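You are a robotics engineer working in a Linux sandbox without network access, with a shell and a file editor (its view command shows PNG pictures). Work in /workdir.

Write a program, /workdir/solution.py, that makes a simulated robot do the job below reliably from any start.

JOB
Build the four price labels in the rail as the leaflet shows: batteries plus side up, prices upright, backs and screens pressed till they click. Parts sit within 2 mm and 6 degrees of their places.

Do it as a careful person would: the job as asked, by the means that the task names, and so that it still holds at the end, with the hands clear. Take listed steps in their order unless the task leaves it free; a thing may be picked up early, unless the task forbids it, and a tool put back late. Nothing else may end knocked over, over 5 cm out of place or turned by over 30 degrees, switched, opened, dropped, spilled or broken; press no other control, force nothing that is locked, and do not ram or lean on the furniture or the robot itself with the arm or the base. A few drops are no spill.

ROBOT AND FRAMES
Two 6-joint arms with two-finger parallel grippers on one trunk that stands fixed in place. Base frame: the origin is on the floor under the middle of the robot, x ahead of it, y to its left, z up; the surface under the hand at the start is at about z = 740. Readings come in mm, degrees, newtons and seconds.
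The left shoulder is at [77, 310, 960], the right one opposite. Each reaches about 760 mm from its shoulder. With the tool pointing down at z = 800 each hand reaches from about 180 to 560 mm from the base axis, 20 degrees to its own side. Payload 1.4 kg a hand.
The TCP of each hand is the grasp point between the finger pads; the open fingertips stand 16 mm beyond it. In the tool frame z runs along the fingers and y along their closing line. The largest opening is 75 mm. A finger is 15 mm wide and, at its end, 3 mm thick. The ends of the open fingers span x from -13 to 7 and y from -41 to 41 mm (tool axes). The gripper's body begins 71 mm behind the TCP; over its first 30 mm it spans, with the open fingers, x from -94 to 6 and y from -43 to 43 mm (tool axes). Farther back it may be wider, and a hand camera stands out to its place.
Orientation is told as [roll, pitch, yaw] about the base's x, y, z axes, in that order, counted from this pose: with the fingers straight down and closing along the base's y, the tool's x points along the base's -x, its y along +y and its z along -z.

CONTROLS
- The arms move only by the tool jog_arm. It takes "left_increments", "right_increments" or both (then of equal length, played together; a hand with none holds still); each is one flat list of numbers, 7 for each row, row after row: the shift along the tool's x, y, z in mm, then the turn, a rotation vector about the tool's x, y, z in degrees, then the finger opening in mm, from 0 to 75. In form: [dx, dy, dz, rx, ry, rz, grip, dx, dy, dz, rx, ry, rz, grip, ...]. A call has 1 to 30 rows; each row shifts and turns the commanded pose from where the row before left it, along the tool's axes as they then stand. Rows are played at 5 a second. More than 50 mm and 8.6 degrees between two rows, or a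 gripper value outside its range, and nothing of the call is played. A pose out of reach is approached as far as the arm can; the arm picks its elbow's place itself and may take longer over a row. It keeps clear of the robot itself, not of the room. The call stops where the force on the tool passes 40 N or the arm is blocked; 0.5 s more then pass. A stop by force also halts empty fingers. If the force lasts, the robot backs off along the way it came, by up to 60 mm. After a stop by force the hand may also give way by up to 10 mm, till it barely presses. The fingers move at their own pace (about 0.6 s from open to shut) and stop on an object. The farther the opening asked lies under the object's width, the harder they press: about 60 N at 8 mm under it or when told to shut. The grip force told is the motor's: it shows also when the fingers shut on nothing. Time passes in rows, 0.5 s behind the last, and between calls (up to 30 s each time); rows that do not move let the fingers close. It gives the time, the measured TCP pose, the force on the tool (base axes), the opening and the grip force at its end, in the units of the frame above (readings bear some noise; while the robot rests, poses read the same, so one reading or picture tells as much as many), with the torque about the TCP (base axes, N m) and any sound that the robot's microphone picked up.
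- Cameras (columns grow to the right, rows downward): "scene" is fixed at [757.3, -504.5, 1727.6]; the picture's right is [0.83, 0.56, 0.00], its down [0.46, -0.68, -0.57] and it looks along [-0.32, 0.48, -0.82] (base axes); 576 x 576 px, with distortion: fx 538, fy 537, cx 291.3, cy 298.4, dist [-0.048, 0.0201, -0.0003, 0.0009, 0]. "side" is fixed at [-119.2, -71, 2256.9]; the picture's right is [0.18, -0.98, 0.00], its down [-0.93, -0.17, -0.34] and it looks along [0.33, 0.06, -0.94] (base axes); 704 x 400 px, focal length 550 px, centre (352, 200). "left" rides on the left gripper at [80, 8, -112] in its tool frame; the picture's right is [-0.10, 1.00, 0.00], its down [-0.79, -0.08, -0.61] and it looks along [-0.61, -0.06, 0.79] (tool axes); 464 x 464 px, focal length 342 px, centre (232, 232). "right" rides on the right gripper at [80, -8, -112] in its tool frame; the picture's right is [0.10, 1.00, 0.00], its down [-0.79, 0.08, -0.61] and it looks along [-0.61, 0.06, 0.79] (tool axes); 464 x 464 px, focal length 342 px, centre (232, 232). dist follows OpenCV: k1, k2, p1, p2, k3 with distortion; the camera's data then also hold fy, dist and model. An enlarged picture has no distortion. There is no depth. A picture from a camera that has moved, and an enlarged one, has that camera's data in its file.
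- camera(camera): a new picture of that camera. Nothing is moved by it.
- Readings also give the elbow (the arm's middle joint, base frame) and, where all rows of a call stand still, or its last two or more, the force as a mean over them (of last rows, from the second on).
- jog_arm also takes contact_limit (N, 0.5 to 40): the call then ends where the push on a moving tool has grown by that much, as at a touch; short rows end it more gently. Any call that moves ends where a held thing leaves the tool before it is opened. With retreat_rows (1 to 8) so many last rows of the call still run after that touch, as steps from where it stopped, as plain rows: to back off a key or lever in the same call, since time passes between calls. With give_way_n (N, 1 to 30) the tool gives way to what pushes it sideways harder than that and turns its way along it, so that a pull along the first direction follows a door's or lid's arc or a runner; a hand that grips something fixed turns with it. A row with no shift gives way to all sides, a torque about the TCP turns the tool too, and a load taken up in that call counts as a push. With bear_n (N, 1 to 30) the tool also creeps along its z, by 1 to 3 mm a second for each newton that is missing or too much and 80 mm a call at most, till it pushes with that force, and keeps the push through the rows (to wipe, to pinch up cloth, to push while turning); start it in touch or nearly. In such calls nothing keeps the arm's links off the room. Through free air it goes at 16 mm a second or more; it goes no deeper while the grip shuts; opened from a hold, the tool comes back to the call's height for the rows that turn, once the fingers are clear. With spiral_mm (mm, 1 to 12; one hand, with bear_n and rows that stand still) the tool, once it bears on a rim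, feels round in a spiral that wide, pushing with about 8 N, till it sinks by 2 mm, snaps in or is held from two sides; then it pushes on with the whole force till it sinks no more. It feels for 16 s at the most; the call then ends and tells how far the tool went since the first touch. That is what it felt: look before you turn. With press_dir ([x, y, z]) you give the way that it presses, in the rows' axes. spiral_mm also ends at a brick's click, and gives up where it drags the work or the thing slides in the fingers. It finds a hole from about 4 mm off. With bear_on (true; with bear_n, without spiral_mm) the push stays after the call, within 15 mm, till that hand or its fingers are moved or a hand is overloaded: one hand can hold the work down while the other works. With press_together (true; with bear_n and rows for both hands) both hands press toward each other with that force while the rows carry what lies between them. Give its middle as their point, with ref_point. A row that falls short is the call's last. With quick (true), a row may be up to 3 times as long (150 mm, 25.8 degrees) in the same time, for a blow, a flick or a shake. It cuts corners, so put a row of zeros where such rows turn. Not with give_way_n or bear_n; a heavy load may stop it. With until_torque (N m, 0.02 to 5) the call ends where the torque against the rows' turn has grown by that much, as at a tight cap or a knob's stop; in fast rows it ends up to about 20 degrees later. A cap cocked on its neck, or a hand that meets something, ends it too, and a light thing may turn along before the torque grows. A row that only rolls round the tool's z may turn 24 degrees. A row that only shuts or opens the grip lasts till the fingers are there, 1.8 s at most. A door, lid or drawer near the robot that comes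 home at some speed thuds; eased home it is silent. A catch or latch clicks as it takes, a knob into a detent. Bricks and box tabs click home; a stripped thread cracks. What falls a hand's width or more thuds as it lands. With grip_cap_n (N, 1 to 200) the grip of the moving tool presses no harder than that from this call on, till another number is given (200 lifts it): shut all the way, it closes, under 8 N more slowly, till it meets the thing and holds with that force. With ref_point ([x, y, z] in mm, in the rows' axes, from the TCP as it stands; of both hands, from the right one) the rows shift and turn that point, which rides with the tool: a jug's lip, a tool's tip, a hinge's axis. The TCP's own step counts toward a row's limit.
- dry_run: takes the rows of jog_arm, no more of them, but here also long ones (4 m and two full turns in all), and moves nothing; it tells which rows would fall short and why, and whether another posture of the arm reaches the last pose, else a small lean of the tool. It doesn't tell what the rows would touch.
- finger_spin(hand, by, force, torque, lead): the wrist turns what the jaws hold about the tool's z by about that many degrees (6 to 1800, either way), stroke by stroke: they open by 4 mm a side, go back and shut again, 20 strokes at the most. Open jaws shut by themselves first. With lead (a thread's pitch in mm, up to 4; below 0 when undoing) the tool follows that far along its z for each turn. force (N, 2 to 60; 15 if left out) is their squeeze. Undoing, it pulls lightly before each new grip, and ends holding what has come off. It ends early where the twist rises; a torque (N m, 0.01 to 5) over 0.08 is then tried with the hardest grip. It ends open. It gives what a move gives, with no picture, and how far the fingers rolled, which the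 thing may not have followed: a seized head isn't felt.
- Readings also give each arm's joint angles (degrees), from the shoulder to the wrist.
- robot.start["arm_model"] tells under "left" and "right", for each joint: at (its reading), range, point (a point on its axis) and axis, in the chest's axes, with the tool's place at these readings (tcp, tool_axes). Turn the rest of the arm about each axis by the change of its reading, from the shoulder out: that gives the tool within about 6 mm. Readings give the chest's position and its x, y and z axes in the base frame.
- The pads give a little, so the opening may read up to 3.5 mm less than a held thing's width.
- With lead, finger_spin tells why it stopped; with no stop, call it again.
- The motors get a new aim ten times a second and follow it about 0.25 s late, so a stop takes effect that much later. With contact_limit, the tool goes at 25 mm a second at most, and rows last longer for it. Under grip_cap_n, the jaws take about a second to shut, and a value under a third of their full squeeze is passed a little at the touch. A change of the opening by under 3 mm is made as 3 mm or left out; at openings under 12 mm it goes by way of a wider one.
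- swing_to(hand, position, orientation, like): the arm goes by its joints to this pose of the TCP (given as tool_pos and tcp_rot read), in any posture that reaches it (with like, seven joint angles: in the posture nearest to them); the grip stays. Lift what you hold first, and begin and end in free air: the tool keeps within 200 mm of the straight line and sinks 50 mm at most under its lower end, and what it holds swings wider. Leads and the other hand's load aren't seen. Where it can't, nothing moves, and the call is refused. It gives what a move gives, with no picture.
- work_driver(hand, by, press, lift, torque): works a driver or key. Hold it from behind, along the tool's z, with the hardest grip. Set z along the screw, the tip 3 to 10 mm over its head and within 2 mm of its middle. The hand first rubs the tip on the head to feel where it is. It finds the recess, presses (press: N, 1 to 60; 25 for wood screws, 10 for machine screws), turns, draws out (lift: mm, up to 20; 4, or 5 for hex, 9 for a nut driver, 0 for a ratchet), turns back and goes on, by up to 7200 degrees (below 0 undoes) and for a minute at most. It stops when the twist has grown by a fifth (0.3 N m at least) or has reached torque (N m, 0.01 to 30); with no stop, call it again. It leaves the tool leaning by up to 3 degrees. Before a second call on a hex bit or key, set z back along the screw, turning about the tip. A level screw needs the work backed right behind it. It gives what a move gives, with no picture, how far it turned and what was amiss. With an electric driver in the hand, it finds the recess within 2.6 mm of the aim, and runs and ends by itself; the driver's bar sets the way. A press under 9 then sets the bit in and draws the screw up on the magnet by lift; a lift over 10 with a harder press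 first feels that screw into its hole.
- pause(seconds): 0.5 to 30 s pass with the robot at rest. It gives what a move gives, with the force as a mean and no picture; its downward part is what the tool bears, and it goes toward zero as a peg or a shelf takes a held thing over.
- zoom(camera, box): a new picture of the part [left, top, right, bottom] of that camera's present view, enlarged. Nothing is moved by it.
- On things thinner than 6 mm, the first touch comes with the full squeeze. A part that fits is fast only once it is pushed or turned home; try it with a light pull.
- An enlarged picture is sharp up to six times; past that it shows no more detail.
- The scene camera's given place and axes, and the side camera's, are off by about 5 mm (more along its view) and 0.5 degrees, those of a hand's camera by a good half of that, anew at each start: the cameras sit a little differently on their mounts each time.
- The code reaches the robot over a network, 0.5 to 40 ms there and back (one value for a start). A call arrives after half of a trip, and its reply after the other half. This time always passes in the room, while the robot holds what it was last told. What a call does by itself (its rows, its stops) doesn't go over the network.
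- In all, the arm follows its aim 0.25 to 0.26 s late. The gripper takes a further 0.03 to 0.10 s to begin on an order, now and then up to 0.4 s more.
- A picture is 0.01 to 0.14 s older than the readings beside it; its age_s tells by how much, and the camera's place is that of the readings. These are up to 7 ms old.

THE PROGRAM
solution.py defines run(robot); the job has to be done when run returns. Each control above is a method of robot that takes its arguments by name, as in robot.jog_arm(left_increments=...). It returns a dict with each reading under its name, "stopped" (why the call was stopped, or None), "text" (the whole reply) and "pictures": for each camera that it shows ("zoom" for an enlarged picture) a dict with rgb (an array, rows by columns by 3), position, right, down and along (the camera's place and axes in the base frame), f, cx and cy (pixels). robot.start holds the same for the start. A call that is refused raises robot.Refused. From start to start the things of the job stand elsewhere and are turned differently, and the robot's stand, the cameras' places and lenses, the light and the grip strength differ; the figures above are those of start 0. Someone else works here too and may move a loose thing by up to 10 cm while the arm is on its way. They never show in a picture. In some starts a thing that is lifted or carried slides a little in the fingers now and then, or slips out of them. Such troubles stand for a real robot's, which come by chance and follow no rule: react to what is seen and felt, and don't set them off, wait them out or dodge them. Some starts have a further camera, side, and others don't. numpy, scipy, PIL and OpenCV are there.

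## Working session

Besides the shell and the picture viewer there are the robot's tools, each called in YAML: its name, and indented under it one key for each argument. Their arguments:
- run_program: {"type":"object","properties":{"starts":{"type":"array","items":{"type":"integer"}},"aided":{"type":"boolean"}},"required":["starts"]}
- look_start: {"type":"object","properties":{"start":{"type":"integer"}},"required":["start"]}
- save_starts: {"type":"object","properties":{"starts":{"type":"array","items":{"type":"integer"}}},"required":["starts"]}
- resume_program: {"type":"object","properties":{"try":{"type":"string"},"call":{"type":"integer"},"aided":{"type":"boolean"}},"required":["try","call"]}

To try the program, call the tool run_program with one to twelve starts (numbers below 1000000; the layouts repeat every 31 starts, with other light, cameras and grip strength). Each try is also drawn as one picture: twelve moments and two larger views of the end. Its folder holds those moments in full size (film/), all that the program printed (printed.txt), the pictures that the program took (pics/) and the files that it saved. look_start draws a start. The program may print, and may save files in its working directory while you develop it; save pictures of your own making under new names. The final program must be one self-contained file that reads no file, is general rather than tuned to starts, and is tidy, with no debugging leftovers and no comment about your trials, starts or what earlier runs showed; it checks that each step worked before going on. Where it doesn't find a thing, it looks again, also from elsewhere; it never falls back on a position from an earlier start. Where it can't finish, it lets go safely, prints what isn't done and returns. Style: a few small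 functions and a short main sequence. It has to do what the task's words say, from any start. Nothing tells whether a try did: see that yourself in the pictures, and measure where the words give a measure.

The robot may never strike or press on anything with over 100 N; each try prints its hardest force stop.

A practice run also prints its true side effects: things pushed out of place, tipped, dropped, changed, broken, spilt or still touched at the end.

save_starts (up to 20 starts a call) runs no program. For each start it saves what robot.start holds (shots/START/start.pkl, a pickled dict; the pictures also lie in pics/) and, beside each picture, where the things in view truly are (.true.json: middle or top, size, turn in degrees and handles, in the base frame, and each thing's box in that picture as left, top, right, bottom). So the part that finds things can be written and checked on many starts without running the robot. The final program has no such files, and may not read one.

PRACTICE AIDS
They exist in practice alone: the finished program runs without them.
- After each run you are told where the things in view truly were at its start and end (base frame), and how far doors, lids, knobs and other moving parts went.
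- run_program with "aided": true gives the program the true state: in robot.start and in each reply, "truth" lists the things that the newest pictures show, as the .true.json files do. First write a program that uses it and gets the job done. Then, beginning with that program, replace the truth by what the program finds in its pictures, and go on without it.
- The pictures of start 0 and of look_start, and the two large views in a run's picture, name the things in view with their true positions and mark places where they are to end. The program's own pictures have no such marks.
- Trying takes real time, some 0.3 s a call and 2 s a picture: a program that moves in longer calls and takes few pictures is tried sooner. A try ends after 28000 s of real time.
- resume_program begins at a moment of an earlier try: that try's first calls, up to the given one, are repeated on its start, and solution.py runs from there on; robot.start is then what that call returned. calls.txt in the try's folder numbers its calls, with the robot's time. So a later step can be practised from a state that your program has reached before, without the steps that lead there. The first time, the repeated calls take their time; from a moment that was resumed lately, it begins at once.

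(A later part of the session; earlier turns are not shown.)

run_program:
  starts: [96,99,110,111,118,120,122,107]
  aided: true

```text
start 96: the program ran to its end; ended at 801 s after 370 calls; force stops 0; side effects: none; picture: runs/031_start96/film.png
truly, at the start (base frame, mm): label rail middle [471.0, -58.0, 751.0], turned -90.0 degrees; coin battery middle [594.0, 85.0, 759.0], turned -92.0 degrees; coin battery middle [592.0, 25.0, 759.0], turned -92.0 degrees; coin battery middle [591.0, -35.0, 759.0], turned -92.0 degrees; coin battery middle [589.0, -95.0, 759.0], turned -92.0 degrees; green label back middle [583.0, 232.0, 751.0], turned 178.0 degrees; green label screen middle [305.0, -79.0, 746.0], turned 8.0 degrees; white label back middle [469.0, 416.0, 751.0], turned -86.0 degrees; white label screen middle [533.0, -347.0, 746.0], turned 6.0 degrees; red label back middle [604.0, 360.0, 751.0], turned 166.0 degrees; red label screen middle [445.0, -444.0, 746.0], turned 136.0 degrees; yellow label back middle [457.0, 243.0, 751.0], turned -160.0 degrees; yellow label screen middle [311.0, -306.0, 746.0], turned 128.0 degrees; battery board middle [591.0, -5.0, 748.0], turned -92.0 degrees; leaflet middle [746.0, -124.0, 873.0], turned -88.0 degrees
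truly, at the end (base frame, mm): label rail middle [471.0, -58.0, 751.0], turned -90.0 degrees; coin battery middle [471.0, 92.0, 774.0], turned -152.0 degrees; coin battery middle [471.0, -12.0, 774.0], turned -157.0 degrees; coin battery middle [471.0, -110.0, 774.0], turned -26.0 degrees; coin battery middle [471.0, -202.0, 774.0], turned -30.0 degrees; green label back middle [471.0, 92.0, 767.0], turned 90.0 degrees; green label screen middle [471.0, 92.0, 777.0], turned -90.0 degrees; white label back middle [471.0, -12.0, 767.0], turned 90.0 degrees; white label screen middle [471.0, -12.0, 777.0], turned -90.0 degrees; red label back middle [471.0, -110.0, 767.0], turned -90.0 degrees; red label screen middle [471.0, -110.0, 777.0], turned -91.0 degrees; yellow label back middle [471.0, -202.0, 767.0], turned -90.0 degrees; yellow label screen middle [471.0, -202.0, 777.0], turned -91.0 degrees
28:white back is not where it was expected.; 118:review back; 121:press; 187:rail is not where it was expected.; 212:review battery; 272:green screen can't be lined up with its seat. | 110 pictures, 941 s

start 99: the program ran to its end; ended at 651 s after 317 calls; force stops 0; side effects: none; picture: runs/031_start99/film.png
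truly, at the start (base frame, mm): label rail middle [382.0, 69.0, 751.0], turned 88.0 degrees; coin battery middle [523.0, 116.0, 759.0], turned -90.0 degrees; coin battery middle [523.0, 56.0, 759.0], turned -90.0 degrees; coin battery middle [523.0, -4.0, 759.0], turned -90.0 degrees; coin battery middle [523.0, -64.0, 759.0], turned -90.0 degrees; green label back middle [380.0, 506.0, 751.0], turned -44.0 degrees; green label screen middle [269.0, -268.0, 746.0], turned 69.0 degrees; white label back middle [582.0, 545.0, 751.0], turned -163.0 degrees; white label screen middle [511.0, -161.0, 746.0], turned -96.0 degrees; red label back middle [212.0, 358.0, 751.0], turned -78.0 degrees; red label screen middle [646.0, -316.0, 746.0], turned -81.0 degrees; yellow label back middle [517.0, 463.0, 751.0], turned -175.0 degrees; yellow label screen middle [395.0, -352.0, 746.0], turned -112.0 degrees; battery board middle [523.0, 26.0, 748.0], turned -90.0 degrees
truly, at the end (base frame, mm): label rail middle [382.0, 69.0, 751.0], turned 88.0 degrees; coin battery middle [388.0, 213.0, 774.0], turned 101.0 degrees; coin battery middle [384.0, 121.0, 774.0], turned 101.0 degrees; coin battery middle [380.0, 23.0, 774.0], turned -154.0 degrees; coin battery middle [376.0, -80.0, 774.0], turned -138.0 degrees; green label back middle [376.0, -80.0, 767.0], turned -93.0 degrees; green label screen middle [376.0, -80.0, 777.0], turned 87.0 degrees; white label back middle [380.0, 23.0, 767.0], turned 88.0 degrees; white label screen middle [380.0, 23.0, 777.0], turned 87.0 degrees; red label back middle [384.0, 121.0, 767.0], turned -93.0 degrees; red label screen middle [384.0, 121.0, 777.0], turned 87.0 degrees; yellow label back middle [388.0, 213.0, 767.0],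 turned 87.0 degrees; yellow label screen middle [388.0, 213.0, 777.0], turned 87.0 degrees; end cap middle [393.0, -607.0, 754.0], turned 0.0 degrees
77:drag; 254:drag | 98 pictures, 760 s

start 110: the program ran to its end; ended at 691 s after 343 calls; force stops 0; side effects: none; picture: runs/031_start110/film.png
truly, at the start (base frame, mm): label rail middle [474.0, -102.0, 751.0], turned -90.0 degrees; coin battery middle [574.0, 22.0, 759.0], turned -97.0 degrees; coin battery middle [567.0, -38.0, 759.0], turned -97.0 degrees; coin battery middle [559.0, -97.0, 759.0], turned -97.0 degrees; coin battery middle [552.0, -157.0, 759.0], turned -97.0 degrees; green label back middle [534.0, 176.0, 751.0], turned -168.0 degrees; green label screen middle [575.0, -423.0, 746.0], turned -4.0 degrees; white label back middle [346.0, 243.0, 751.0], turned -30.0 degrees; white label screen middle [312.0, -82.0, 746.0], turned 172.0 degrees; red label back middle [637.0, 229.0, 751.0], turned 174.0 degrees; red label screen middle [539.0, -540.0, 746.0], turned -158.0 degrees; yellow label back middle [572.0, 388.0, 751.0], turned 157.0 degrees; yellow label screen middle [430.0, -430.0, 746.0], turned -62.0 degrees; battery board middle [563.0, -68.0, 748.0], turned -97.0 degrees; leaflet middle [745.0, -140.0, 873.0], turned -79.0 degrees
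truly, at the end (base frame, mm): label rail middle [474.0, -102.0, 751.0], turned -90.0 degrees; coin battery middle [474.0, 47.0, 775.0], turned -136.0 degrees; coin battery middle [473.0, -56.0, 774.0], turned 0.0 degrees; coin battery middle [474.0, -155.0, 774.0], turned -135.0 degrees; coin battery middle [474.0, -246.0, 774.0], turned -104.0 degrees; green label back middle [474.0, 48.0, 767.0], turned 90.0 degrees; green label screen middle [474.0, 48.0, 777.0], turned -90.0 degrees; white label back middle [474.0, -56.0, 767.0], turned -90.0 degrees; white label screen middle [474.0, -56.0, 777.0], turned -90.0 degrees; red label back middle [474.0, -154.0, 767.0], turned -90.0 degrees; red label screen middle [474.0, -154.0, 777.0], turned -90.0 degrees; yellow label back middle [474.0, -246.0, 767.0], turned 90.0 degrees; yellow label screen middle [474.0, -246.0, 777.0], turned -91.0 degrees
54:review back; 57:press; 85:white back can't be lined up with its seat.; 193:review battery | 99 pictures, 824 s

start 111: the program ran to its end; ended at 671 s after 336 calls; force stops 2, the hardest at 40 N; side effects: none; picture: runs/031_start111/film.png
truly, at the start (base frame, mm): label rail middle [475.0, -36.0, 751.0], turned -91.0 degrees; coin battery middle [567.0, -31.0, 759.0], turned -90.0 degrees; coin battery middle [567.0, -91.0, 759.0], turned -90.0 degrees; coin battery middle [568.0, -151.0, 759.0], turned -90.0 degrees; coin battery middle [568.0, -211.0, 759.0], turned -90.0 degrees; green label back middle [279.0, 74.0, 751.0], turned -149.0 degrees; green label screen middle [556.0, -404.0, 746.0], turned -141.0 degrees; white label back middle [462.0, 281.0, 751.0], turned -149.0 degrees; white label screen middle [402.0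, -330.0, 746.0], turned -57.0 degrees; red label back middle [371.0, 266.0, 751.0], turned -79.0 degrees; red label screen middle [564.0, -312.0, 746.0], turned 86.0 degrees; yellow label back middle [352.0, -21.0, 751.0], turned -149.0 degrees; yellow label screen middle [715.0, -364.0, 746.0], turned 37.0 degrees; battery board middle [568.0, -121.0, 748.0], turned -90.0 degrees
truly, at the end (base frame, mm): label rail middle [475.0, -36.0, 751.0], turned -91.0 degrees; coin battery middle [477.0, 114.0, 774.0], turned 155.0 degrees; coin battery middle [476.0, 10.0, 774.0], turned -28.0 degrees; coin battery middle [474.0, -88.0, 774.0], turned -1.0 degrees; coin battery middle [473.0, -180.0, 774.0], turned -120.0 degrees; green label back middle [478.0, 114.0, 767.0], turned 89.0 degrees; green label screen middle [478.0, 114.0, 777.0], turned -91.0 degrees; white label back middle [476.0, 10.0, 767.0], turned 89.0 degrees; white label screen middle [476.0, 10.0, 777.0], turned -91.0 degrees; red label back middle [474.0, -88.0, 767.0], turned -91.0 degrees; red label screen middle [474.0, -88.0, 777.0], turned -92.0 degrees; yellow label back middle [473.0, -180.0, 767.0], turned -91.0 degrees; yellow label screen middle [473.0, -180.0, 777.0], turned -91.0 degrees; battery board middle [567.0, -121.0, 748.0], turned -90.0 degrees
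98:red back is not where it was expected.; 295:drag | 102 pictures, 764 s

start 118: the program ran to its end; ended at 416 s after 274 calls; force stops 0; side effects: none; picture: runs/031_start118/film.png
truly, at the start (base frame, mm): label rail middle [471.0, -8.0, 751.0], turned -90.0 degrees; coin battery middle [606.0, 71.0, 759.0], turned -95.0 degrees; coin battery middle [600.0, 11.0, 759.0], turned -95.0 degrees; coin battery middle [595.0, -49.0, 759.0], turned -95.0 degrees; coin battery middle [589.0, -109.0, 759.0], turned -95.0 degrees; green label back middle [547.0, 461.0, 751.0], turned 108.0 degrees; green label screen middle [516.0, -386.0, 746.0], turned 110.0 degrees; white label back middle [519.0, 299.0, 751.0], turned 73.0 degrees; white label screen middle [497.0, -489.0, 746.0], turned -108.0 degrees; red label back middle [296.0, 444.0, 751.0], turned 63.0 degrees; red label screen middle [299.0, -67.0, 746.0], turned 98.0 degrees; yellow label back middle [724.0, 360.0, 751.0], turned 118.0 degrees; yellow label screen middle [488.0, -282.0, 746.0], turned -133.0 degrees; battery board middle [598.0, -19.0, 748.0], turned -95.0 degrees
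truly, at the end (base frame, mm): label rail middle [471.0, -8.0, 751.0], turned -90.0 degrees; coin battery middle [606.0, 71.0, 759.0], turned -95.0 degrees; coin battery middle [600.0, 11.0, 759.0], turned -95.0 degrees; coin battery middle [595.0, -49.0, 759.0], turned -95.0 degrees; coin battery middle [589.0, -109.0, 759.0], turned -95.0 degrees; green label back middle [471.0, 142.0, 767.0], turned 90.0 degrees; green label screen middle [585.0, -402.0, 746.0], turned 109.0 degrees; white label back middle [471.0, 38.0, 767.0], turned -90.0 degrees; white label screen middle [497.0, -489.0, 746.0], turned -108.0 degrees; red label back middle [471.0, -60.0, 767.0], turned 90.0 degrees; red label screen middle [299.0, -67.0, 746.0], turned 98.0 degrees; yellow label back middle [657.0, 340.0, 762.0], turned 117.0 degrees; yellow label screen middle [488.0, -282.0, 746.0], turned -133.0 degrees
42:green screen is not where it was expected.; 64:review back; 67:press; 133:drag; 150:review back; 209:yellow back is not found.; 214:review back; 273:yellow back is not found.; 273:Not built in: yellow back, green battery, white battery, red battery,  | 144 pictures, 550 s

start 120: the program ran to its end; ended at 567 s after 289 calls; force stops 1, the hardest at 40 N; side effects: none; picture: runs/031_start120/film.png
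truly, at the start (base frame, mm): label rail middle [288.0, 14.0, 751.0], turned 90.0 degrees; coin battery middle [505.0, 74.0, 759.0], turned -113.0 degrees; coin battery middle [482.0, 19.0, 759.0], turned -113.0 degrees; coin battery middle [459.0, -37.0, 759.0], turned -113.0 degrees; coin battery middle [435.0, -92.0, 759.0], turned -113.0 degrees; green label back middle [474.0, 441.0, 751.0], turned 102.0 degrees; green label screen middle [504.0, -197.0, 746.0], turned 21.0 degrees; white label back middle [507.0, 265.0, 751.0], turned 88.0 degrees; white label screen middle [229.0, -307.0, 746.0], turned -86.0 degrees; red label back middle [619.0, 325.0, 751.0], turned 128.0 degrees; red label screen middle [634.0, -274.0, 746.0], turned -131.0 degrees; yellow label back middle [415.0, 232.0, 751.0], turned -88.0 degrees; yellow label screen middle [475.0, -420.0, 746.0], turned -33.0 degrees; battery board middle [470.0, -9.0, 748.0], turned -113.0 degrees
truly, at the end (base frame, mm): label rail middle [288.0, 14.0, 751.0], turned 90.0 degrees; coin battery middle [287.0, 158.0, 774.0], turned -77.0 degrees; coin battery middle [288.0, 66.0, 774.0], turned 83.0 degrees; coin battery middle [288.0, -32.0, 774.0], turned -150.0 degrees; coin battery middle [288.0, -136.0, 774.0], turned -93.0 degrees; green label back middle [288.0, -136.0, 767.0], turned -90.0 degrees; green label screen middle [288.0, -136.0, 777.0], turned 89.0 degrees; white label back middle [288.0, -32.0, 767.0], turned 90.0 degrees; white label screen middle [288.0, -32.0, 777.0], turned 89.0 degrees; red label back middle [288.0, 66.0, 767.0], turned 89.0 degrees; red label screen middle [288.0, 66.0, 777.0], turned 90.0 degrees; yellow label back middle [287.0, 158.0, 767.0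], turned -90.0 degrees; yellow label screen middle [287.0, 158.0, 777.0], turned 90.0 degrees; battery board middle [469.0, -10.0, 748.0], turned -113.0 degrees
204:drag | 86 pictures, 684 s

start 122: the program ran to its end; ended at 781 s after 374 calls; force stops 0; side effects: none; picture: runs/031_start122/film.png
truly, at the start (base frame, mm): label rail middle [466.0, -13.0, 751.0], turned -92.0 degrees; coin battery middle [558.0, 131.0, 759.0], turned -81.0 degrees; coin battery middle [567.0, 72.0, 759.0], turned -81.0 degrees; coin battery middle [577.0, 13.0, 759.0], turned -81.0 degrees; coin battery middle [587.0, -46.0, 759.0], turned -81.0 degrees; green label back middle [635.0, 394.0, 751.0], turned 78.0 degrees; green label screen middle [348.0, -218.0, 746.0], turned -115.0 degrees; white label back middle [534.0, 332.0, 751.0], turned -4.0 degrees; white label screen middle [509.0, -258.0, 746.0], turned 1.0 degrees; red label back middle [297.0, 176.0, 751.0], turned -144.0 degrees; red label screen middle [475.0, -429.0, 746.0], turned 177.0 degrees; yellow label back middle [328.0, -4.0, 751.0], turned -74.0 degrees; yellow label screen middle [622.0, -321.0, 746.0], turned 122.0 degrees; battery board middle [572.0, 42.0, 748.0], turned -81.0 degrees
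truly, at the end (base frame, mm): label rail middle [466.0, -13.0, 751.0], turned -92.0 degrees; coin battery middle [471.0, 137.0, 774.0], turned -47.0 degrees; coin battery middle [469.0, 33.0, 774.0], turned -155.0 degrees; coin battery middle [464.0, -65.0, 774.0], turned -136.0 degrees; coin battery middle [462.0, -157.0, 774.0], turned -17.0 degrees; green label back middle [471.0, 137.0, 767.0], turned -93.0 degrees; green label screen middle [471.0, 137.0, 777.0], turned -93.0 degrees; white label back middle [468.0, 33.0, 767.0], turned -92.0 degrees; white label screen middle [468.0, 33.0, 777.0], turned -92.0 degrees; red label back middle [464.0, -65.0, 767.0], turned -93.0 degrees; red label screen middle [464.0, -65.0, 777.0], turned -93.0 degrees; yellow label back middle [461.0, -157.0, 767.0], turned -93.0 degrees; yellow label screen middle [461.0, -157.0, 777.0], turned -93.0 degrees
38:drag; 223:red battery can't be lined up with its seat. | 110 pictures, 908 s

start 107: the program ran to its end; ended at 559 s after 297 calls; force stops 0; side effects: none; picture: runs/031_start107/film.png
truly, at the start (base frame, mm): label rail middle [418.0, -84.0, 751.0], turned -86.0 degrees; coin battery middle [556.0, 4.0, 759.0], turned -91.0 degrees; coin battery middle [555.0, -56.0, 759.0], turned -91.0 degrees; coin battery middle [554.0, -116.0, 759.0], turned -91.0 degrees; coin battery middle [553.0, -175.0, 759.0], turned -91.0 degrees; green label back middle [627.0, 251.0, 751.0], turned 177.0 degrees; green label screen middle [427.0, -374.0, 746.0], turned -151.0 degrees; white label back middle [457.0, 300.0, 751.0], turned -16.0 degrees; white label screen middle [639.0, -333.0, 746.0], turned 176.0 degrees; red label back middle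 [516.0, 133.0, 751.0], turned 0.0 degrees; red label screen middle [228.0, -115.0, 746.0], turned -155.0 degrees; yellow label back middle [254.0, 170.0, 751.0], turned 35.0 degrees; yellow label screen middle [532.0, -435.0, 746.0], turned -55.0 degrees; battery board middle [555.0, -86.0, 748.0], turned -91.0 degrees
truly, at the end (base frame, mm): label rail middle [418.0, -84.0, 751.0], turned -86.0 degrees; coin battery middle [408.0, 65.0, 774.0], turned -147.0 degrees; coin battery middle [415.0, -38.0, 774.0], turned -26.0 degrees; coin battery middle [421.0, -137.0, 774.0], turned 93.0 degrees; coin battery middle [427.0, -228.0, 774.0], turned -86.0 degrees; green label back middle [409.0, 65.0, 767.0], turned 93.0 degrees; green label screen middle [409.0, 65.0, 777.0], turned -87.0 degrees; white label back middle [415.0, -38.0, 767.0], turned -86.0 degrees; white label screen middle [415.0, -38.0, 777.0], turned -87.0 degrees; red label back middle [422.0, -136.0, 767.0], turned 93.0 degrees; red label screen middle [422.0, -136.0, 777.0], turned -87.0 degrees; yellow label back middle [428.0, -228.0, 767.0], turned -87.0 degrees; yellow label screen middle [428.0, -228.0, 777.0], turned -87.0 degrees; battery board middle [555.0, -85.0, 748.0], turned -91.0 degrees
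 | 99 pictures, 672 s
```

```bash
cd /workdir; ls; cat build.sh; wc -l src/*.py; cat tmp/show.sh; cat dev/solution_dev.py; cat dev/harness.py
```

```text
build.sh
dev
pics
runs
shots
solution.py
src
start0
tmp
#!/bin/bash
# joins the sections into dev/main.py
cd /workdir; cat src/*.py > dev/main.py
   80 src/a_geometry.py
  126 src/b_shapes.py
  151 src/ca_vision.py
   87 src/cc_spot.py
  237 src/d_arm.py
  466 src/f_job.py
 1147 total
show () 
{ 
    awk -v a=$2 -v b=$3 '{n=substr($1,2)+0; if(n>=a&&n<=b) print}' runs/$1/log.txt | grep -v "reply \['stops so far" | cut -c1-${4:-200}
}
import sys; sys.path.insert(0,'/workdir/dev')
import harness
def run(robot):
    harness.whole(robot)
"""development wrapper: logging and truth"""
import sys,time,pickle,traceback,builtins
import numpy as np
import main as M
from main import *
np.set_printoptions(precision=1,suppress=True,linewidth=200)
LOG=[];ALL={};ROBOT=None;TRUTH={};T0=time.time();OUT=None;NOTES=[]
class Spy:
    def __init__(s,r): s.r=r;s.start=r.start;s.Refused=r.Refused;s.t=0;s.n=0;s.pics=0;s.truth=[];s.take(r.start)
    def take(s,r):
        s.t=r.get('time',s.t)
        if r.get('truth'):
            s.truth=r['truth']
            for t in s.truth:
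                if 'coin' not in t['name']: TRUTH[t['name']]=t
    def __getattr__(s,k):
        f=getattr(s.r,k)
        def g(**kw):
            s.n+=1;r=f(**kw);s.take(r);s.pics+=k in('camera','zoom')
            if k not in('camera','zoom'):
                extra=[l for l in r['text'].split('\n') if l and ('out of reach' in l or not l.startswith(('time','left','right','chest','head pan','stopped in','stops so')))];extra=[l for l in extra if 'stops so far' not in l]
                if extra or r['stopped']: say('  reply',(r['stopped'] or '')[:130],extra)
            return r
        return g
def say(*a): OUT.write(' '.join(('[%d %.0f] '%(ROBOT.n,ROBOT.t)+' '.join(map(str,a))).split())+'\n');OUT.flush()
def note(*a): say('!!',*a);NOTES.append('%d:'%ROBOT.n+' '.join(map(str,a)).replace("Mishap: ","").replace("label's ","").replace('the ','')[:70])
def wrap(obj,name,after=None,before=None):
    f=getattr(obj,name)
    def g(*a,**k):
        if before: before(*a,**k)
        r=f(*a,**k)
        if after: after(r,*a,**k)
        return r
    setattr(obj,name,g)
def truth_pose(t): return shift(t['centre'][0],t['centre'][1],t['foot_top_z'][0])@turn('z',t['yaw'])
def name_of(p): return {'rail':'label rail','battery':'coin battery','board':'battery board'}.get(p.kind,f'{p.colour} label {p.kind}' if p.colour else p.kind)
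def true_miss(p):
    D=[t for t in ROBOT.truth if t['name']==name_of(p)];r=TRUTH.get('label rail')
    if not D or not r: return None
    seat=truth_pose(r)@shift(LABELS[p.colour][1],0,SEAT[p.kind])
    t=min(D,key=lambda t:np.linalg.norm(t['centre']-seat[:3,3]))
    return np.r_[apply(inv(seat),truth_pose(t)[:3,3]),(t['yaw']-r['yaw']+180)%360-180,t['tilt']]
def true_place(p):
    D=[t for t in ROBOT.truth if t['name']==name_of(p)] if p.kind=='battery' else [TRUTH.get(name_of(p))]
    return [(t['centre'],t['yaw'],t['tilt']) for t in D if t]
def sighted(t):
    E=[e for e in LOG if e['n']==ROBOT.n and e['shape'] is t.shape];e=max(E,key=lambda e:e['match'])
    return '%.2f'%E[0]['match']+('>%.2f'%e['match'] if len(E)>1 else ''),untwist(inv(E[0]['guess'])@e['place'])
def xy(T): return None if T is None else np.r_[T[:3,3],heading(T[:2,0])]
def start(robot,snap=True):
    global ROBOT,OUT
    ROBOT=Spy(robot);OUT=open('log.txt','w');M.print=note
    def fitted(r,view,shape,guess,*a,**k):
        LOG.append(dict(n=ROBOT.n,view=view,cam=view.camera.copy(),blockers=list(view.blockers),shape=shape,guess=guess,args=a,kw=k,place=r[0],match=r[1],truth=ROBOT.truth))
    wrap(M,'fit',fitted)
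    wrap(Arm,'calibrate',lambda r,a:say('calib %.2f'%r,untwist(a.mount)))
    wrap(Arm,'approach',lambda r,a,tool,**k:say('  am',untwist(inv(tool)@a.pose),))
    wrap(Arm,'push',lambda r,a,st:say('  push',st[-1][1],'off',untwist(inv(st[-1][0])@a.pose),'F',a.reply[a.hand+'_contact_force']))
    wrap(Arm,'feel',lambda r,a,f:say('  felt',a.clicks,'F',a.reply[a.hand+'_contact_force']))
    wrap(Arm,'grip',lambda r,a,g:g==0 and say('  grip',a.opening))
    wrap(M,'recognise',lambda r,v,t,g,d:r is not None and say('  found',t,'%.2f'%max(e['match'] for e in LOG if e['n']==ROBOT.n),xy(r),'true',true_place(t)))
    wrap(Bench,'scan',before=lambda b,c:say('scan',c.name,[str(t) for t in b.things if t.pose is None and t.kind!='battery'][:4]))
    wrap(Bench,'sight',lambda r,b,a,v,t,*x:say('  sight',t,*sighted(t),'err',a.error))
    wrap(Bench,'sight_on_base',lambda r,b,a,v,t,*x:say('  on base',t,'%.2f'%LOG[-1]['match'],untwist(inv(LOG[-1]['guess'])@LOG[-1]['place'])))
    wrap(Bench,'sight_held',lambda r,b,a,v,p:say('  held',ALL.get(ROBOT.n,'same'),untwist(a.held@DOWN),'over seat',untwist(inv(b.seat(p))@a.pose@a.held),'true',true_miss(p)))
    wrap(Bench,'plan',lambda r,b,p:say('PLAN',p,xy(p.pose),'true',true_place(p),r[0] and (r[0].hand,'tilt %.0f'%np.degrees(np.arccos(-r[1][2,2])),xy(r[2]))))
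    wrap(Bench,'plan_drag',lambda r,b,p:(say('  drag',r[0].hand,r[1][:3,3],r[0].joints_for(p.pose@r[1]),r[2][:3,3]),NOTES.append('%d:drag'%ROBOT.n)))
    last={};wrap(M,'refine',lambda r,v,s,g,d,*a:(d[0]==1 and last.update(r=r,g=g),d[1]==1 and ALL.update({ROBOT.n:max(ALL.get(ROBOT.n,0),round(float(r[1]),2))})))
    wrap(Bench,'inspect',lambda r,b,a,p,*x:say('  inspect',r,'due',b.due,'%.2f'%last['r'][1],untwist(inv(last['g'])@last['r'][0]),'true',true_miss(p)))
    wrap(Bench,'review',before=lambda b,p:(say('review',p),NOTES.append('%d:review %s'%(ROBOT.n,p.kind))))
    wrap(Bench,'press_home',before=lambda b,a,p,g:NOTES.append('%d:press'%ROBOT.n))
    def accepted(r,b,p):
        m=true_miss(p)
        if m is not None and (np.abs(m[:3]).max()>2.6 or m[4]>3 or p.kind=='screen' and abs(m[3])>5): note('WRONG',p,m)
    wrap(Bench,'accept',accepted)
    if snap: wrap(Bench,'advance',before=lambda b,p:snapshot(b))
    return ROBOT
def finish():
    for e in LOG: e['view'].soft=None
    pickle.dump(LOG,open('fits.pkl','wb'));print('; '.join(NOTES[:14]),'| %d pictures, %.0f s'%(ROBOT.pics,time.time()-T0))
def snapshot(b):
    rs=[(a.reply) for a in b.arms]
    for a in b.arms+b.cameras: a.robot=None
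    for a in b.arms: a.reply={k:v for k,v in a.reply.items() if k not in('pictures','truth')}
    pickle.dump(b,open('state_%d.pkl'%ROBOT.n,'wb'))
    for a in b.arms+b.cameras: a.robot=ROBOT
    for a,p in zip(b.arms,rs): a.reply=p
def restore(run,n):
    b=pickle.load(open('/workdir/runs/%s/state_%d.pkl'%(run,n),'rb'));ROBOT.n=n
    for a in b.arms+b.cameras: a.robot=ROBOT
    return b
def whole(robot):
    robot=start(robot)
    try: M.run(robot)
    except Exception: traceback.print_exc(file=OUT);NOTES.insert(0,'CRASH '+traceback.format_exc()[-200:])
    finish()
```

```bash
cd /workdir; cat src/a_geometry.py src/b_shapes.py src/ca_vision.py
```

```text
"""Build the four price labels in the rail: first the backs, then the batteries, then the screens."""
from functools import lru_cache
from itertools import product

import cv2
import numpy as np
from scipy.spatial import ConvexHull
from scipy.spatial.transform import Rotation


class Mishap(Exception):
    """A step did not come out as it should; the things named have to be looked for again."""

    def __init__(self, message, *lost):
        super().__init__(message)
        self.lost = lost


# ---------------------------------------------------------------- poses (4 x 4 matrices, mm)

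def pose(axes=np.eye(3), place=(0, 0, 0)):
    T = np.eye(4)
    T[:3, :3], T[:3, 3] = axes, place
    return T


def shift(x=0, y=0, z=0):
    return pose(place=(x, y, z))


def turn(axis, degrees):
    i, j = {"x": (1, 2), "y": (2, 0), "z": (0, 1)}[axis]
    T, angle = np.eye(4), np.radians(degrees)
    T[i, i] = T[j, j] = np.cos(angle)
    T[j, i], T[i, j] = np.sin(angle), -np.sin(angle)
    return T


def inv(T):
    return pose(T[:3, :3].T, -T[:3, :3].T @ T[:3, 3])


def apply(T, points):
    return points @ T[:3, :3].T + T[:3, 3]


def twist(v):
    """The pose of a shift and a rotation vector in degrees."""
    return pose(Rotation.from_rotvec(v[3:], degrees=True).as_matrix(), v[:3])


def untwist(T):
    return np.r_[T[:3, 3], Rotation.from_matrix(T[:3, :3]).as_rotvec(degrees=True)]


def heading(v):
    return np.degrees(np.arctan2(v[1], v[0]))


def unit(v):
    return v / np.linalg.norm(v, axis=-1, keepdims=True)


def grid(*axes):
    return np.array(list(product(*axes)), float)


def span(size):
    return -size / 2, size / 2


def box(length, width, low, high):
    return grid(span(length), span(width), (low, high))


def cylinder(radius, low, high, x=0):
    return np.array([(x + radius * np.cos(a), radius * np.sin(a), z)
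                     for a in np.radians(range(0, 360, 12)) for z in (low, high)])


# ---------------------------------------------------------------- models of the things

class Shape:
    """Convex solids, each given as (corners, edge radius), with sample points along their edges."""

    def __init__(self, solids, step=1.5):
        self.solids, self.corners = solids, np.vstack([corners for corners, _ in solids])
        self.planes, rows = [], []
        for index, (corners, radius) in enumerate(solids):
            hull = ConvexHull(corners)
            normals = hull.equations[:, :3]
            self.planes.append(np.unique(hull.equations.round(6), axis=0))
            for (face, corner), other in np.ndenumerate(hull.neighbors):
                one, two = normals[face], normals[other]
                if other > face and one @ two < 0.94:
                    a, b = corners[np.delete(hull.simplices[face], corner)]
                    count = max(1, int(np.linalg.norm(b - a) / step))
                    core = a - radius * (one + two) / (1 + one @ two)
                    rows += [np.r_[core + (b - a) * (k + 0.5) / count, unit(b - a), one, two, radius, index]
                             for k in range(count)]
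        self.points, self.tangents, self.one, self.two, self.radius, self.solid = np.hsplit(
            np.array(rows), (3, 6, 9, 12, 13))

    def joined(self, other, place):
        return Shape(self.solids + [(apply(place, corners), radius) for corners, radius in other.solids])

    def distance(self, points):
        return np.min([(points @ p[:, :3].T + p[:, 3]).max(1) for p in self.planes], 0)

    def hides(self, points, eye, margin, owner=-1):
        """Which of the points lie behind a solid, grown by the margin, other than their own."""
        hidden = np.zeros(len(points), bool)
        for index, planes in enumerate(self.planes):
            rate = (eye - points) @ planes[:, :3].T + 1e-9
            cross = (margin - points @ planes[:, :3].T - planes[:, 3]) / rate
            enter, leave = np.where(rate < 0, cross, 0).max(1), np.where(rate > 0, cross, 1).min(1)
            hidden |= (enter.clip(0, None) < leave.clip(None, 1)) & (owner != index)
        return hidden

    def outline(self, eye):
        """Where the edges show from this eye, and which of them face it."""
        ray, middle = unit(eye - self.points), unit(self.one + self.two)
        one, two = (ray * self.one).sum(1), (ray * self.two).sum(1)
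        rim = unit(np.cross(self.tangents, ray))
        rim *= np.sign((rim * middle).sum(1, keepdims=True))
        return self.points + self.radius * np.where((one * two < 0)[:, None], rim, middle), np.maximum(one, two) > 0.02


TABLE = 740
LABELS = {"green": (64, -150), "white": (88, -46), "red": (52, 52), "yellow": (76, 144)}  # length, place in the rail
POSTS = (-90, -30, 30, 90)  # along the battery board
POST_TOP = 17
TOP = {"back": 15, "battery": 5, "screen": 12}  # height of a part's upper face
WIDTH = {"back": 44, "battery": 24.5, "screen": 44}
SEAT = {"back": 16, "battery": 31, "screen": 31}  # height of its underside in the finished label
RIM = {"back": 6, "battery": 5, "screen": 6}  # height of the guides round its seat


def rail_shape():
    solids = [(box(400, 80, 0, 10), 2), (box(391.2, 57.8, 8, 16), 1.3)]
    wall = [(0.4, 16), (0.4, 20), (2.3, 22), (3.9, 22), (3.9, 16)]
    for (length, at), side in product(LABELS.values(), (1, -1)):
        solids.append((np.array([(at + x, side * (22 + d), z) for x in span(length + 8) for d, z in wall]), 0))
        solids.append((np.array([(at + side * (length / 2 + d), y, z) for y in span(45) for d, z in wall]), 0))
    return Shape(solids, 2)


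def back_shape(length):
    rib = apply(shift(length / 2 - 4.9), np.r_[box(4, 38.2, 15, 19), box(4, 34.5, 19, 21)])
    clip = np.array([(x, y, z) for y in span(7.8) for x, z in ((12.55, 18), (14, 20), (15.5, 20), (15.5, 18))])
    return Shape([(box(length + 0.1, 44.3, 0.3, 15), 1.5)] + [(apply(turn("z", a), rib), 0) for a in (0, 180)]
                 + [(apply(turn("z", a), clip), 0) for a in (-36, 0, 36, 144, 180, 216)])


def screen_shape(length):
    return Shape([(box(length, 44, 0, 12), 0.8)], 1)


def battery_shape():
    return Shape([(cylinder(12.25, 0, 5), 0.3)])


def board_shape():
    return Shape([(box(250, 36, 0, 7), 0.7)] + [(cylinder(8.4, 7, POST_TOP, x), 0) for x in POSTS], 2)


def leaflet_shape():
    return Shape([(np.r_[box(420, 193, 0, 1), grid(span(420), [55], [262])], 0)], 5)


def fingers(gap, sections):
    """The corners of both fingers from sections of (z, least x, thickness)."""
    one = np.vstack([grid((x, 6.4), (gap / 2, gap / 2 + thickness), [z]) for z, x, thickness in sections])
    return [(one, 0), (one * (1, -1, 1), 0)]


FINGER = [(15.6, -4.7, 2.8), (-2, -20.2, 5.9), (-50, -55, 34)]


@lru_cache(None)
def hand_shape(gap):
    body, camera = grid((-90, 6), (-68, 68), (-96, -66)), grid((74, 102), (-16, 16), (-134, -106))
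    return Shape(fingers(gap, FINGER[:2]) + fingers(gap, FINGER[1:]) + [(body, 0), (camera, 0)], 12)


class Thing:
    """Something on the table; its pose is that of the middle of its underside."""

    def __init__(self, kind, shape, colour=None):
        self.kind, self.shape, self.colour = kind, shape, colour
        self.put(None)

    def put(self, place, base=None):
        """Note its pose, None if that is not known, and the thing that it lies on, None for the table."""
        self.base, self.place = base, inv(base.pose) @ place if base else place

    @property
    def pose(self):
        if self.base is None:
            return self.place
        return None if self.base.pose is None else self.base.pose @ self.place

    def __str__(self):
        return f"{self.colour} label's {self.kind}" if self.kind in TOP else self.kind


# ---------------------------------------------------------------- fitting models to pictures

def sample(image, pixels):
    pixels = pixels.astype(np.float32)
    return cv2.remap(image, pixels[..., 0], pixels[..., 1], cv2.INTER_LINEAR, borderMode=cv2.BORDER_REPLICATE)


def camera_pose(picture):
    axes = Rotation.from_matrix(np.c_[picture["right"], picture["down"], picture["along"]])
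    return pose(axes.as_matrix(), picture["position"])


class View:
    """A picture with its camera's pose and what stands in its way, as (shape, pose, margin)."""

    def __init__(self, picture, camera, blockers):
        self.rgb, self.focal, self.camera, self.blockers = picture["rgb"], picture["f"], camera, blockers
        self.centre = np.array([picture["cx"], picture["cy"]]) - 0.5
        self.soft = cv2.GaussianBlur(np.sqrt(self.rgb.astype(np.float32) / 255), (0, 0), 0.8)

    def pixels(self, points):
        seen = apply(inv(self.camera), points)
        return seen[..., :2] / np.maximum(seen[..., 2:], 1) * self.focal + self.centre

    def colours(self, points):
        return sample(self.rgb, self.pixels(points).reshape(len(points), -1, 2)).reshape(points.shape).astype(float)

    def window(self, points):
        """The square part of the picture round these points."""
        pixels, size = self.pixels(points), np.array(self.rgb.shape[1::-1])
        side = np.clip(np.ptp(pixels, axis=0).max(), size.max() / 6, size.min())
        corner = np.clip((pixels.min(0) + pixels.max(0) - side) / 2, 0, size - side)
        return [int(value) for value in (*corner, *(corner + side))]

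    def scale(self, point):
        return self.focal / np.linalg.norm(point - self.camera[:3, 3])

    def shows(self, points, but=None):
        pixels = self.pixels(points)
        shown = ((pixels > 2) & (pixels < np.array(self.rgb.shape[1::-1]) - 3)).all(-1)
        for shape, place, margin in self.blockers:
            if shape is not but:
                local = inv(place)
                shown[shown] = ~shape.hides(apply(local, points[shown]), apply(local, self.camera[:3, 3]), margin)
        return shown

    def edges(self, shape, place):
        """The visible edge points of a shape and their directions, in its own frame."""
        eye = apply(inv(place), self.camera[:3, 3])
        points, shown = shape.outline(eye)
        shown[shown] = self.shows(apply(place, points[shown]), shape)
        shown[shown] = ~shape.hides(points[shown], eye, -0.15, shape.solid[shown, 0])
        return points[shown], shape.tangents[shown]

    def project(self, place, points, tangents):
        """The pixels of edge points, their directions and their shares of the edges' length in the picture."""
        pixels = self.pixels(apply(place, points))
        along = self.pixels(apply(place, points + 0.1 * tangents)) - pixels + 1e-9
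        lengths = np.linalg.norm(along, axis=1)
        return pixels, unit(along), lengths / lengths.sum()

    def nearest_edges(self, pixels, along, reach):
        """Across each pixel: the direction searched, the way to the nearest edge and that edge's weight."""
        across = along @ [[0, 1], [-1, 0]]
        steps = np.arange(-int(2 * reach) - 3, int(2 * reach) + 4)
        profile = sum(sample(self.soft, (pixels + k * along)[:, None] + steps[:, None] * across[:, None])
                      for k in (-3, -1.5, 0, 1.5, 3)) / 5
        slope = np.linalg.norm(profile[:, 2:] - profile[:, :-2], axis=2)
        a, b, c, steps = slope[:, :-2], slope[:, 1:-1], slope[:, 2:], steps[2:-2]
        merit = (b >= a) * (b > c) * b / (b + 0.04) * np.exp(-0.5 * (steps / reach) ** 2)
        top = np.arange(len(pixels)), merit.argmax(1)
        a, b, c, found = a[top], b[top], c[top], merit[top] > 0
        offset = steps[top[1]] + found * 0.5 * (a - c) / np.minimum(a - 2 * b + c, -1e-6)
        return across, offset, found * b ** 2 / (b ** 2 + 0.03 ** 2)


def refine(view, shape, guess, doubt, reaches=(3, 2, 1.4, 1, 0.7, 0.5, 0.5)):
    """Pull a shape's edges onto the picture's; gives its pose and the share of the edges that match."""
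    prior, change, place, pivot = np.diag(1 / np.square(doubt)), np.zeros(6), guess, None
    for number, reach in enumerate(reaches):
        if number % 2 == 0:
            points, tangents = view.edges(shape, place)
        if len(points) < 12:
            return guess, 0
        pivot = shift(*points.mean(0)) if pivot is None else pivot
        reach = max(1.3, reach * view.scale((guess @ pivot)[:3, 3]))
        pixels, along, share = view.project(place, points, tangents)
        across, offset, weight = view.nearest_edges(pixels, along, reach)
        weight *= share * len(share)
        nudged = [apply(guess @ pivot @ twist(change + e) @ inv(pivot), points) for e in np.eye(6) * 1e-3]
        slopes = ((view.pixels(np.array(nudged)) - pixels) * across).sum(2) / 1e-3
        step = np.zeros(6)
        for _ in range(4):
            trust = weight / (1 + ((offset - step @ slopes) / (0.6 * reach)) ** 2) ** 2 / (1.5 * reach) ** 2
            step = np.linalg.solve(slopes * trust @ slopes.T + prior, slopes @ (trust * offset) - prior @ change)
        change += step
        place = guess @ pivot @ twist(change) @ inv(pivot)
    return place, np.mean(weight * np.exp(-0.5 * ((offset - step @ slopes) / (0.6 * reach)) ** 2))


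def search(view, shape, guess, reach, turns, step, keep=5):
    """The likeliest poses of a shape when it is slid in its own plane and turned by each of the turns."""
    points, tangents = view.edges(shape, guess)
    if len(points) < 12:
        return []
    chosen = np.searchsorted(view.project(guess, points, tangents)[2].cumsum(), np.linspace(0.002, 0.998, 250))
    points, tangents, pivot = points[chosen], tangents[chosen], shift(*points.mean(0))
    gx, gy = cv2.Sobel(view.soft, -1, 1, 0) / 4, cv2.Sobel(view.soft, -1, 0, 1) / 4
    grain = np.stack([(gy * gy - gx * gx).sum(2), -2 * (gx * gy).sum(2)], -1)
    grain /= (gx * gx + gy * gy).sum(2, keepdims=True) + 0.04 ** 2
    grain = cv2.GaussianBlur(grain, (0, 0), max(0.7, 0.6 * step * view.scale((guess @ pivot)[:3, 3])))
    steps = np.arange(-reach, reach + step / 2, step)
    slides, found = grid(steps, steps, [0]), []
    for turned in turns:
        place = guess @ pivot @ turned @ inv(pivot)
        dx, dy = view.project(place, points, tangents)[1].T
        pixels = view.pixels(apply(place, points) + (slides @ place[:3, :3].T)[:, None])
        score = (sample(grain, pixels) * np.c_[dx * dx - dy * dy, 2 * dx * dy]).sum((1, 2)).reshape(len(steps), -1)
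        peaks = np.flatnonzero(score == cv2.dilate(score, np.ones((3, 3))))
        found += [(score.flat[k], place @ shift(*slides[k])) for k in peaks]
    return [place for _, place in sorted(found, key=lambda item: -item[0])[:keep]]


def yaws(most, step=2.5):
    return [turn("z", a) for a in np.arange(-most, most + step / 2, step)]


LOOSE = (8, 8, 8, 4, 4, 4)  # doubts about a pose: mm along and degrees about its axes
LEVEL = (8, 8, 8, 0.03, 0.03, 4)
FLAT = (10, 10, 3, 0.1, 0.1, 4)


def fit(view, shape, guess, reach=0, turns=(np.eye(4),), doubt=LOOSE, step=1.2):
    starts = search(view, shape, guess, reach, turns, step) if reach else [guess]
    return best([(guess, 0)] + [refine(view, shape, start, doubt) for start in starts])


def best(fits):
    return max(fits, key=lambda result: result[1])


def refit(view, shape, place, doubt):
    """Fit once more from nearer, farther, steeper and flatter, in case a first fit has caught the wrong edges."""
    points = view.edges(shape, place)[0]
    middle = apply(place, points.mean(0) if len(points) else np.zeros(3))
    ray, pitch = middle - view.camera[:3, 3], 4 * view.camera[:3, 0] * (doubt[3] > 1)
    moves = [shift(*middle + depth * ray) @ twist(np.r_[0, 0, 0, lean * pitch]) @ shift(*-middle)
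             for depth, lean in product((-0.06, 0, 0.06), (-1, 0, 1) if pitch.any() else (0,))]
    return best(fit(view, shape, move @ place, 5, doubt=doubt) for move in moves)
```

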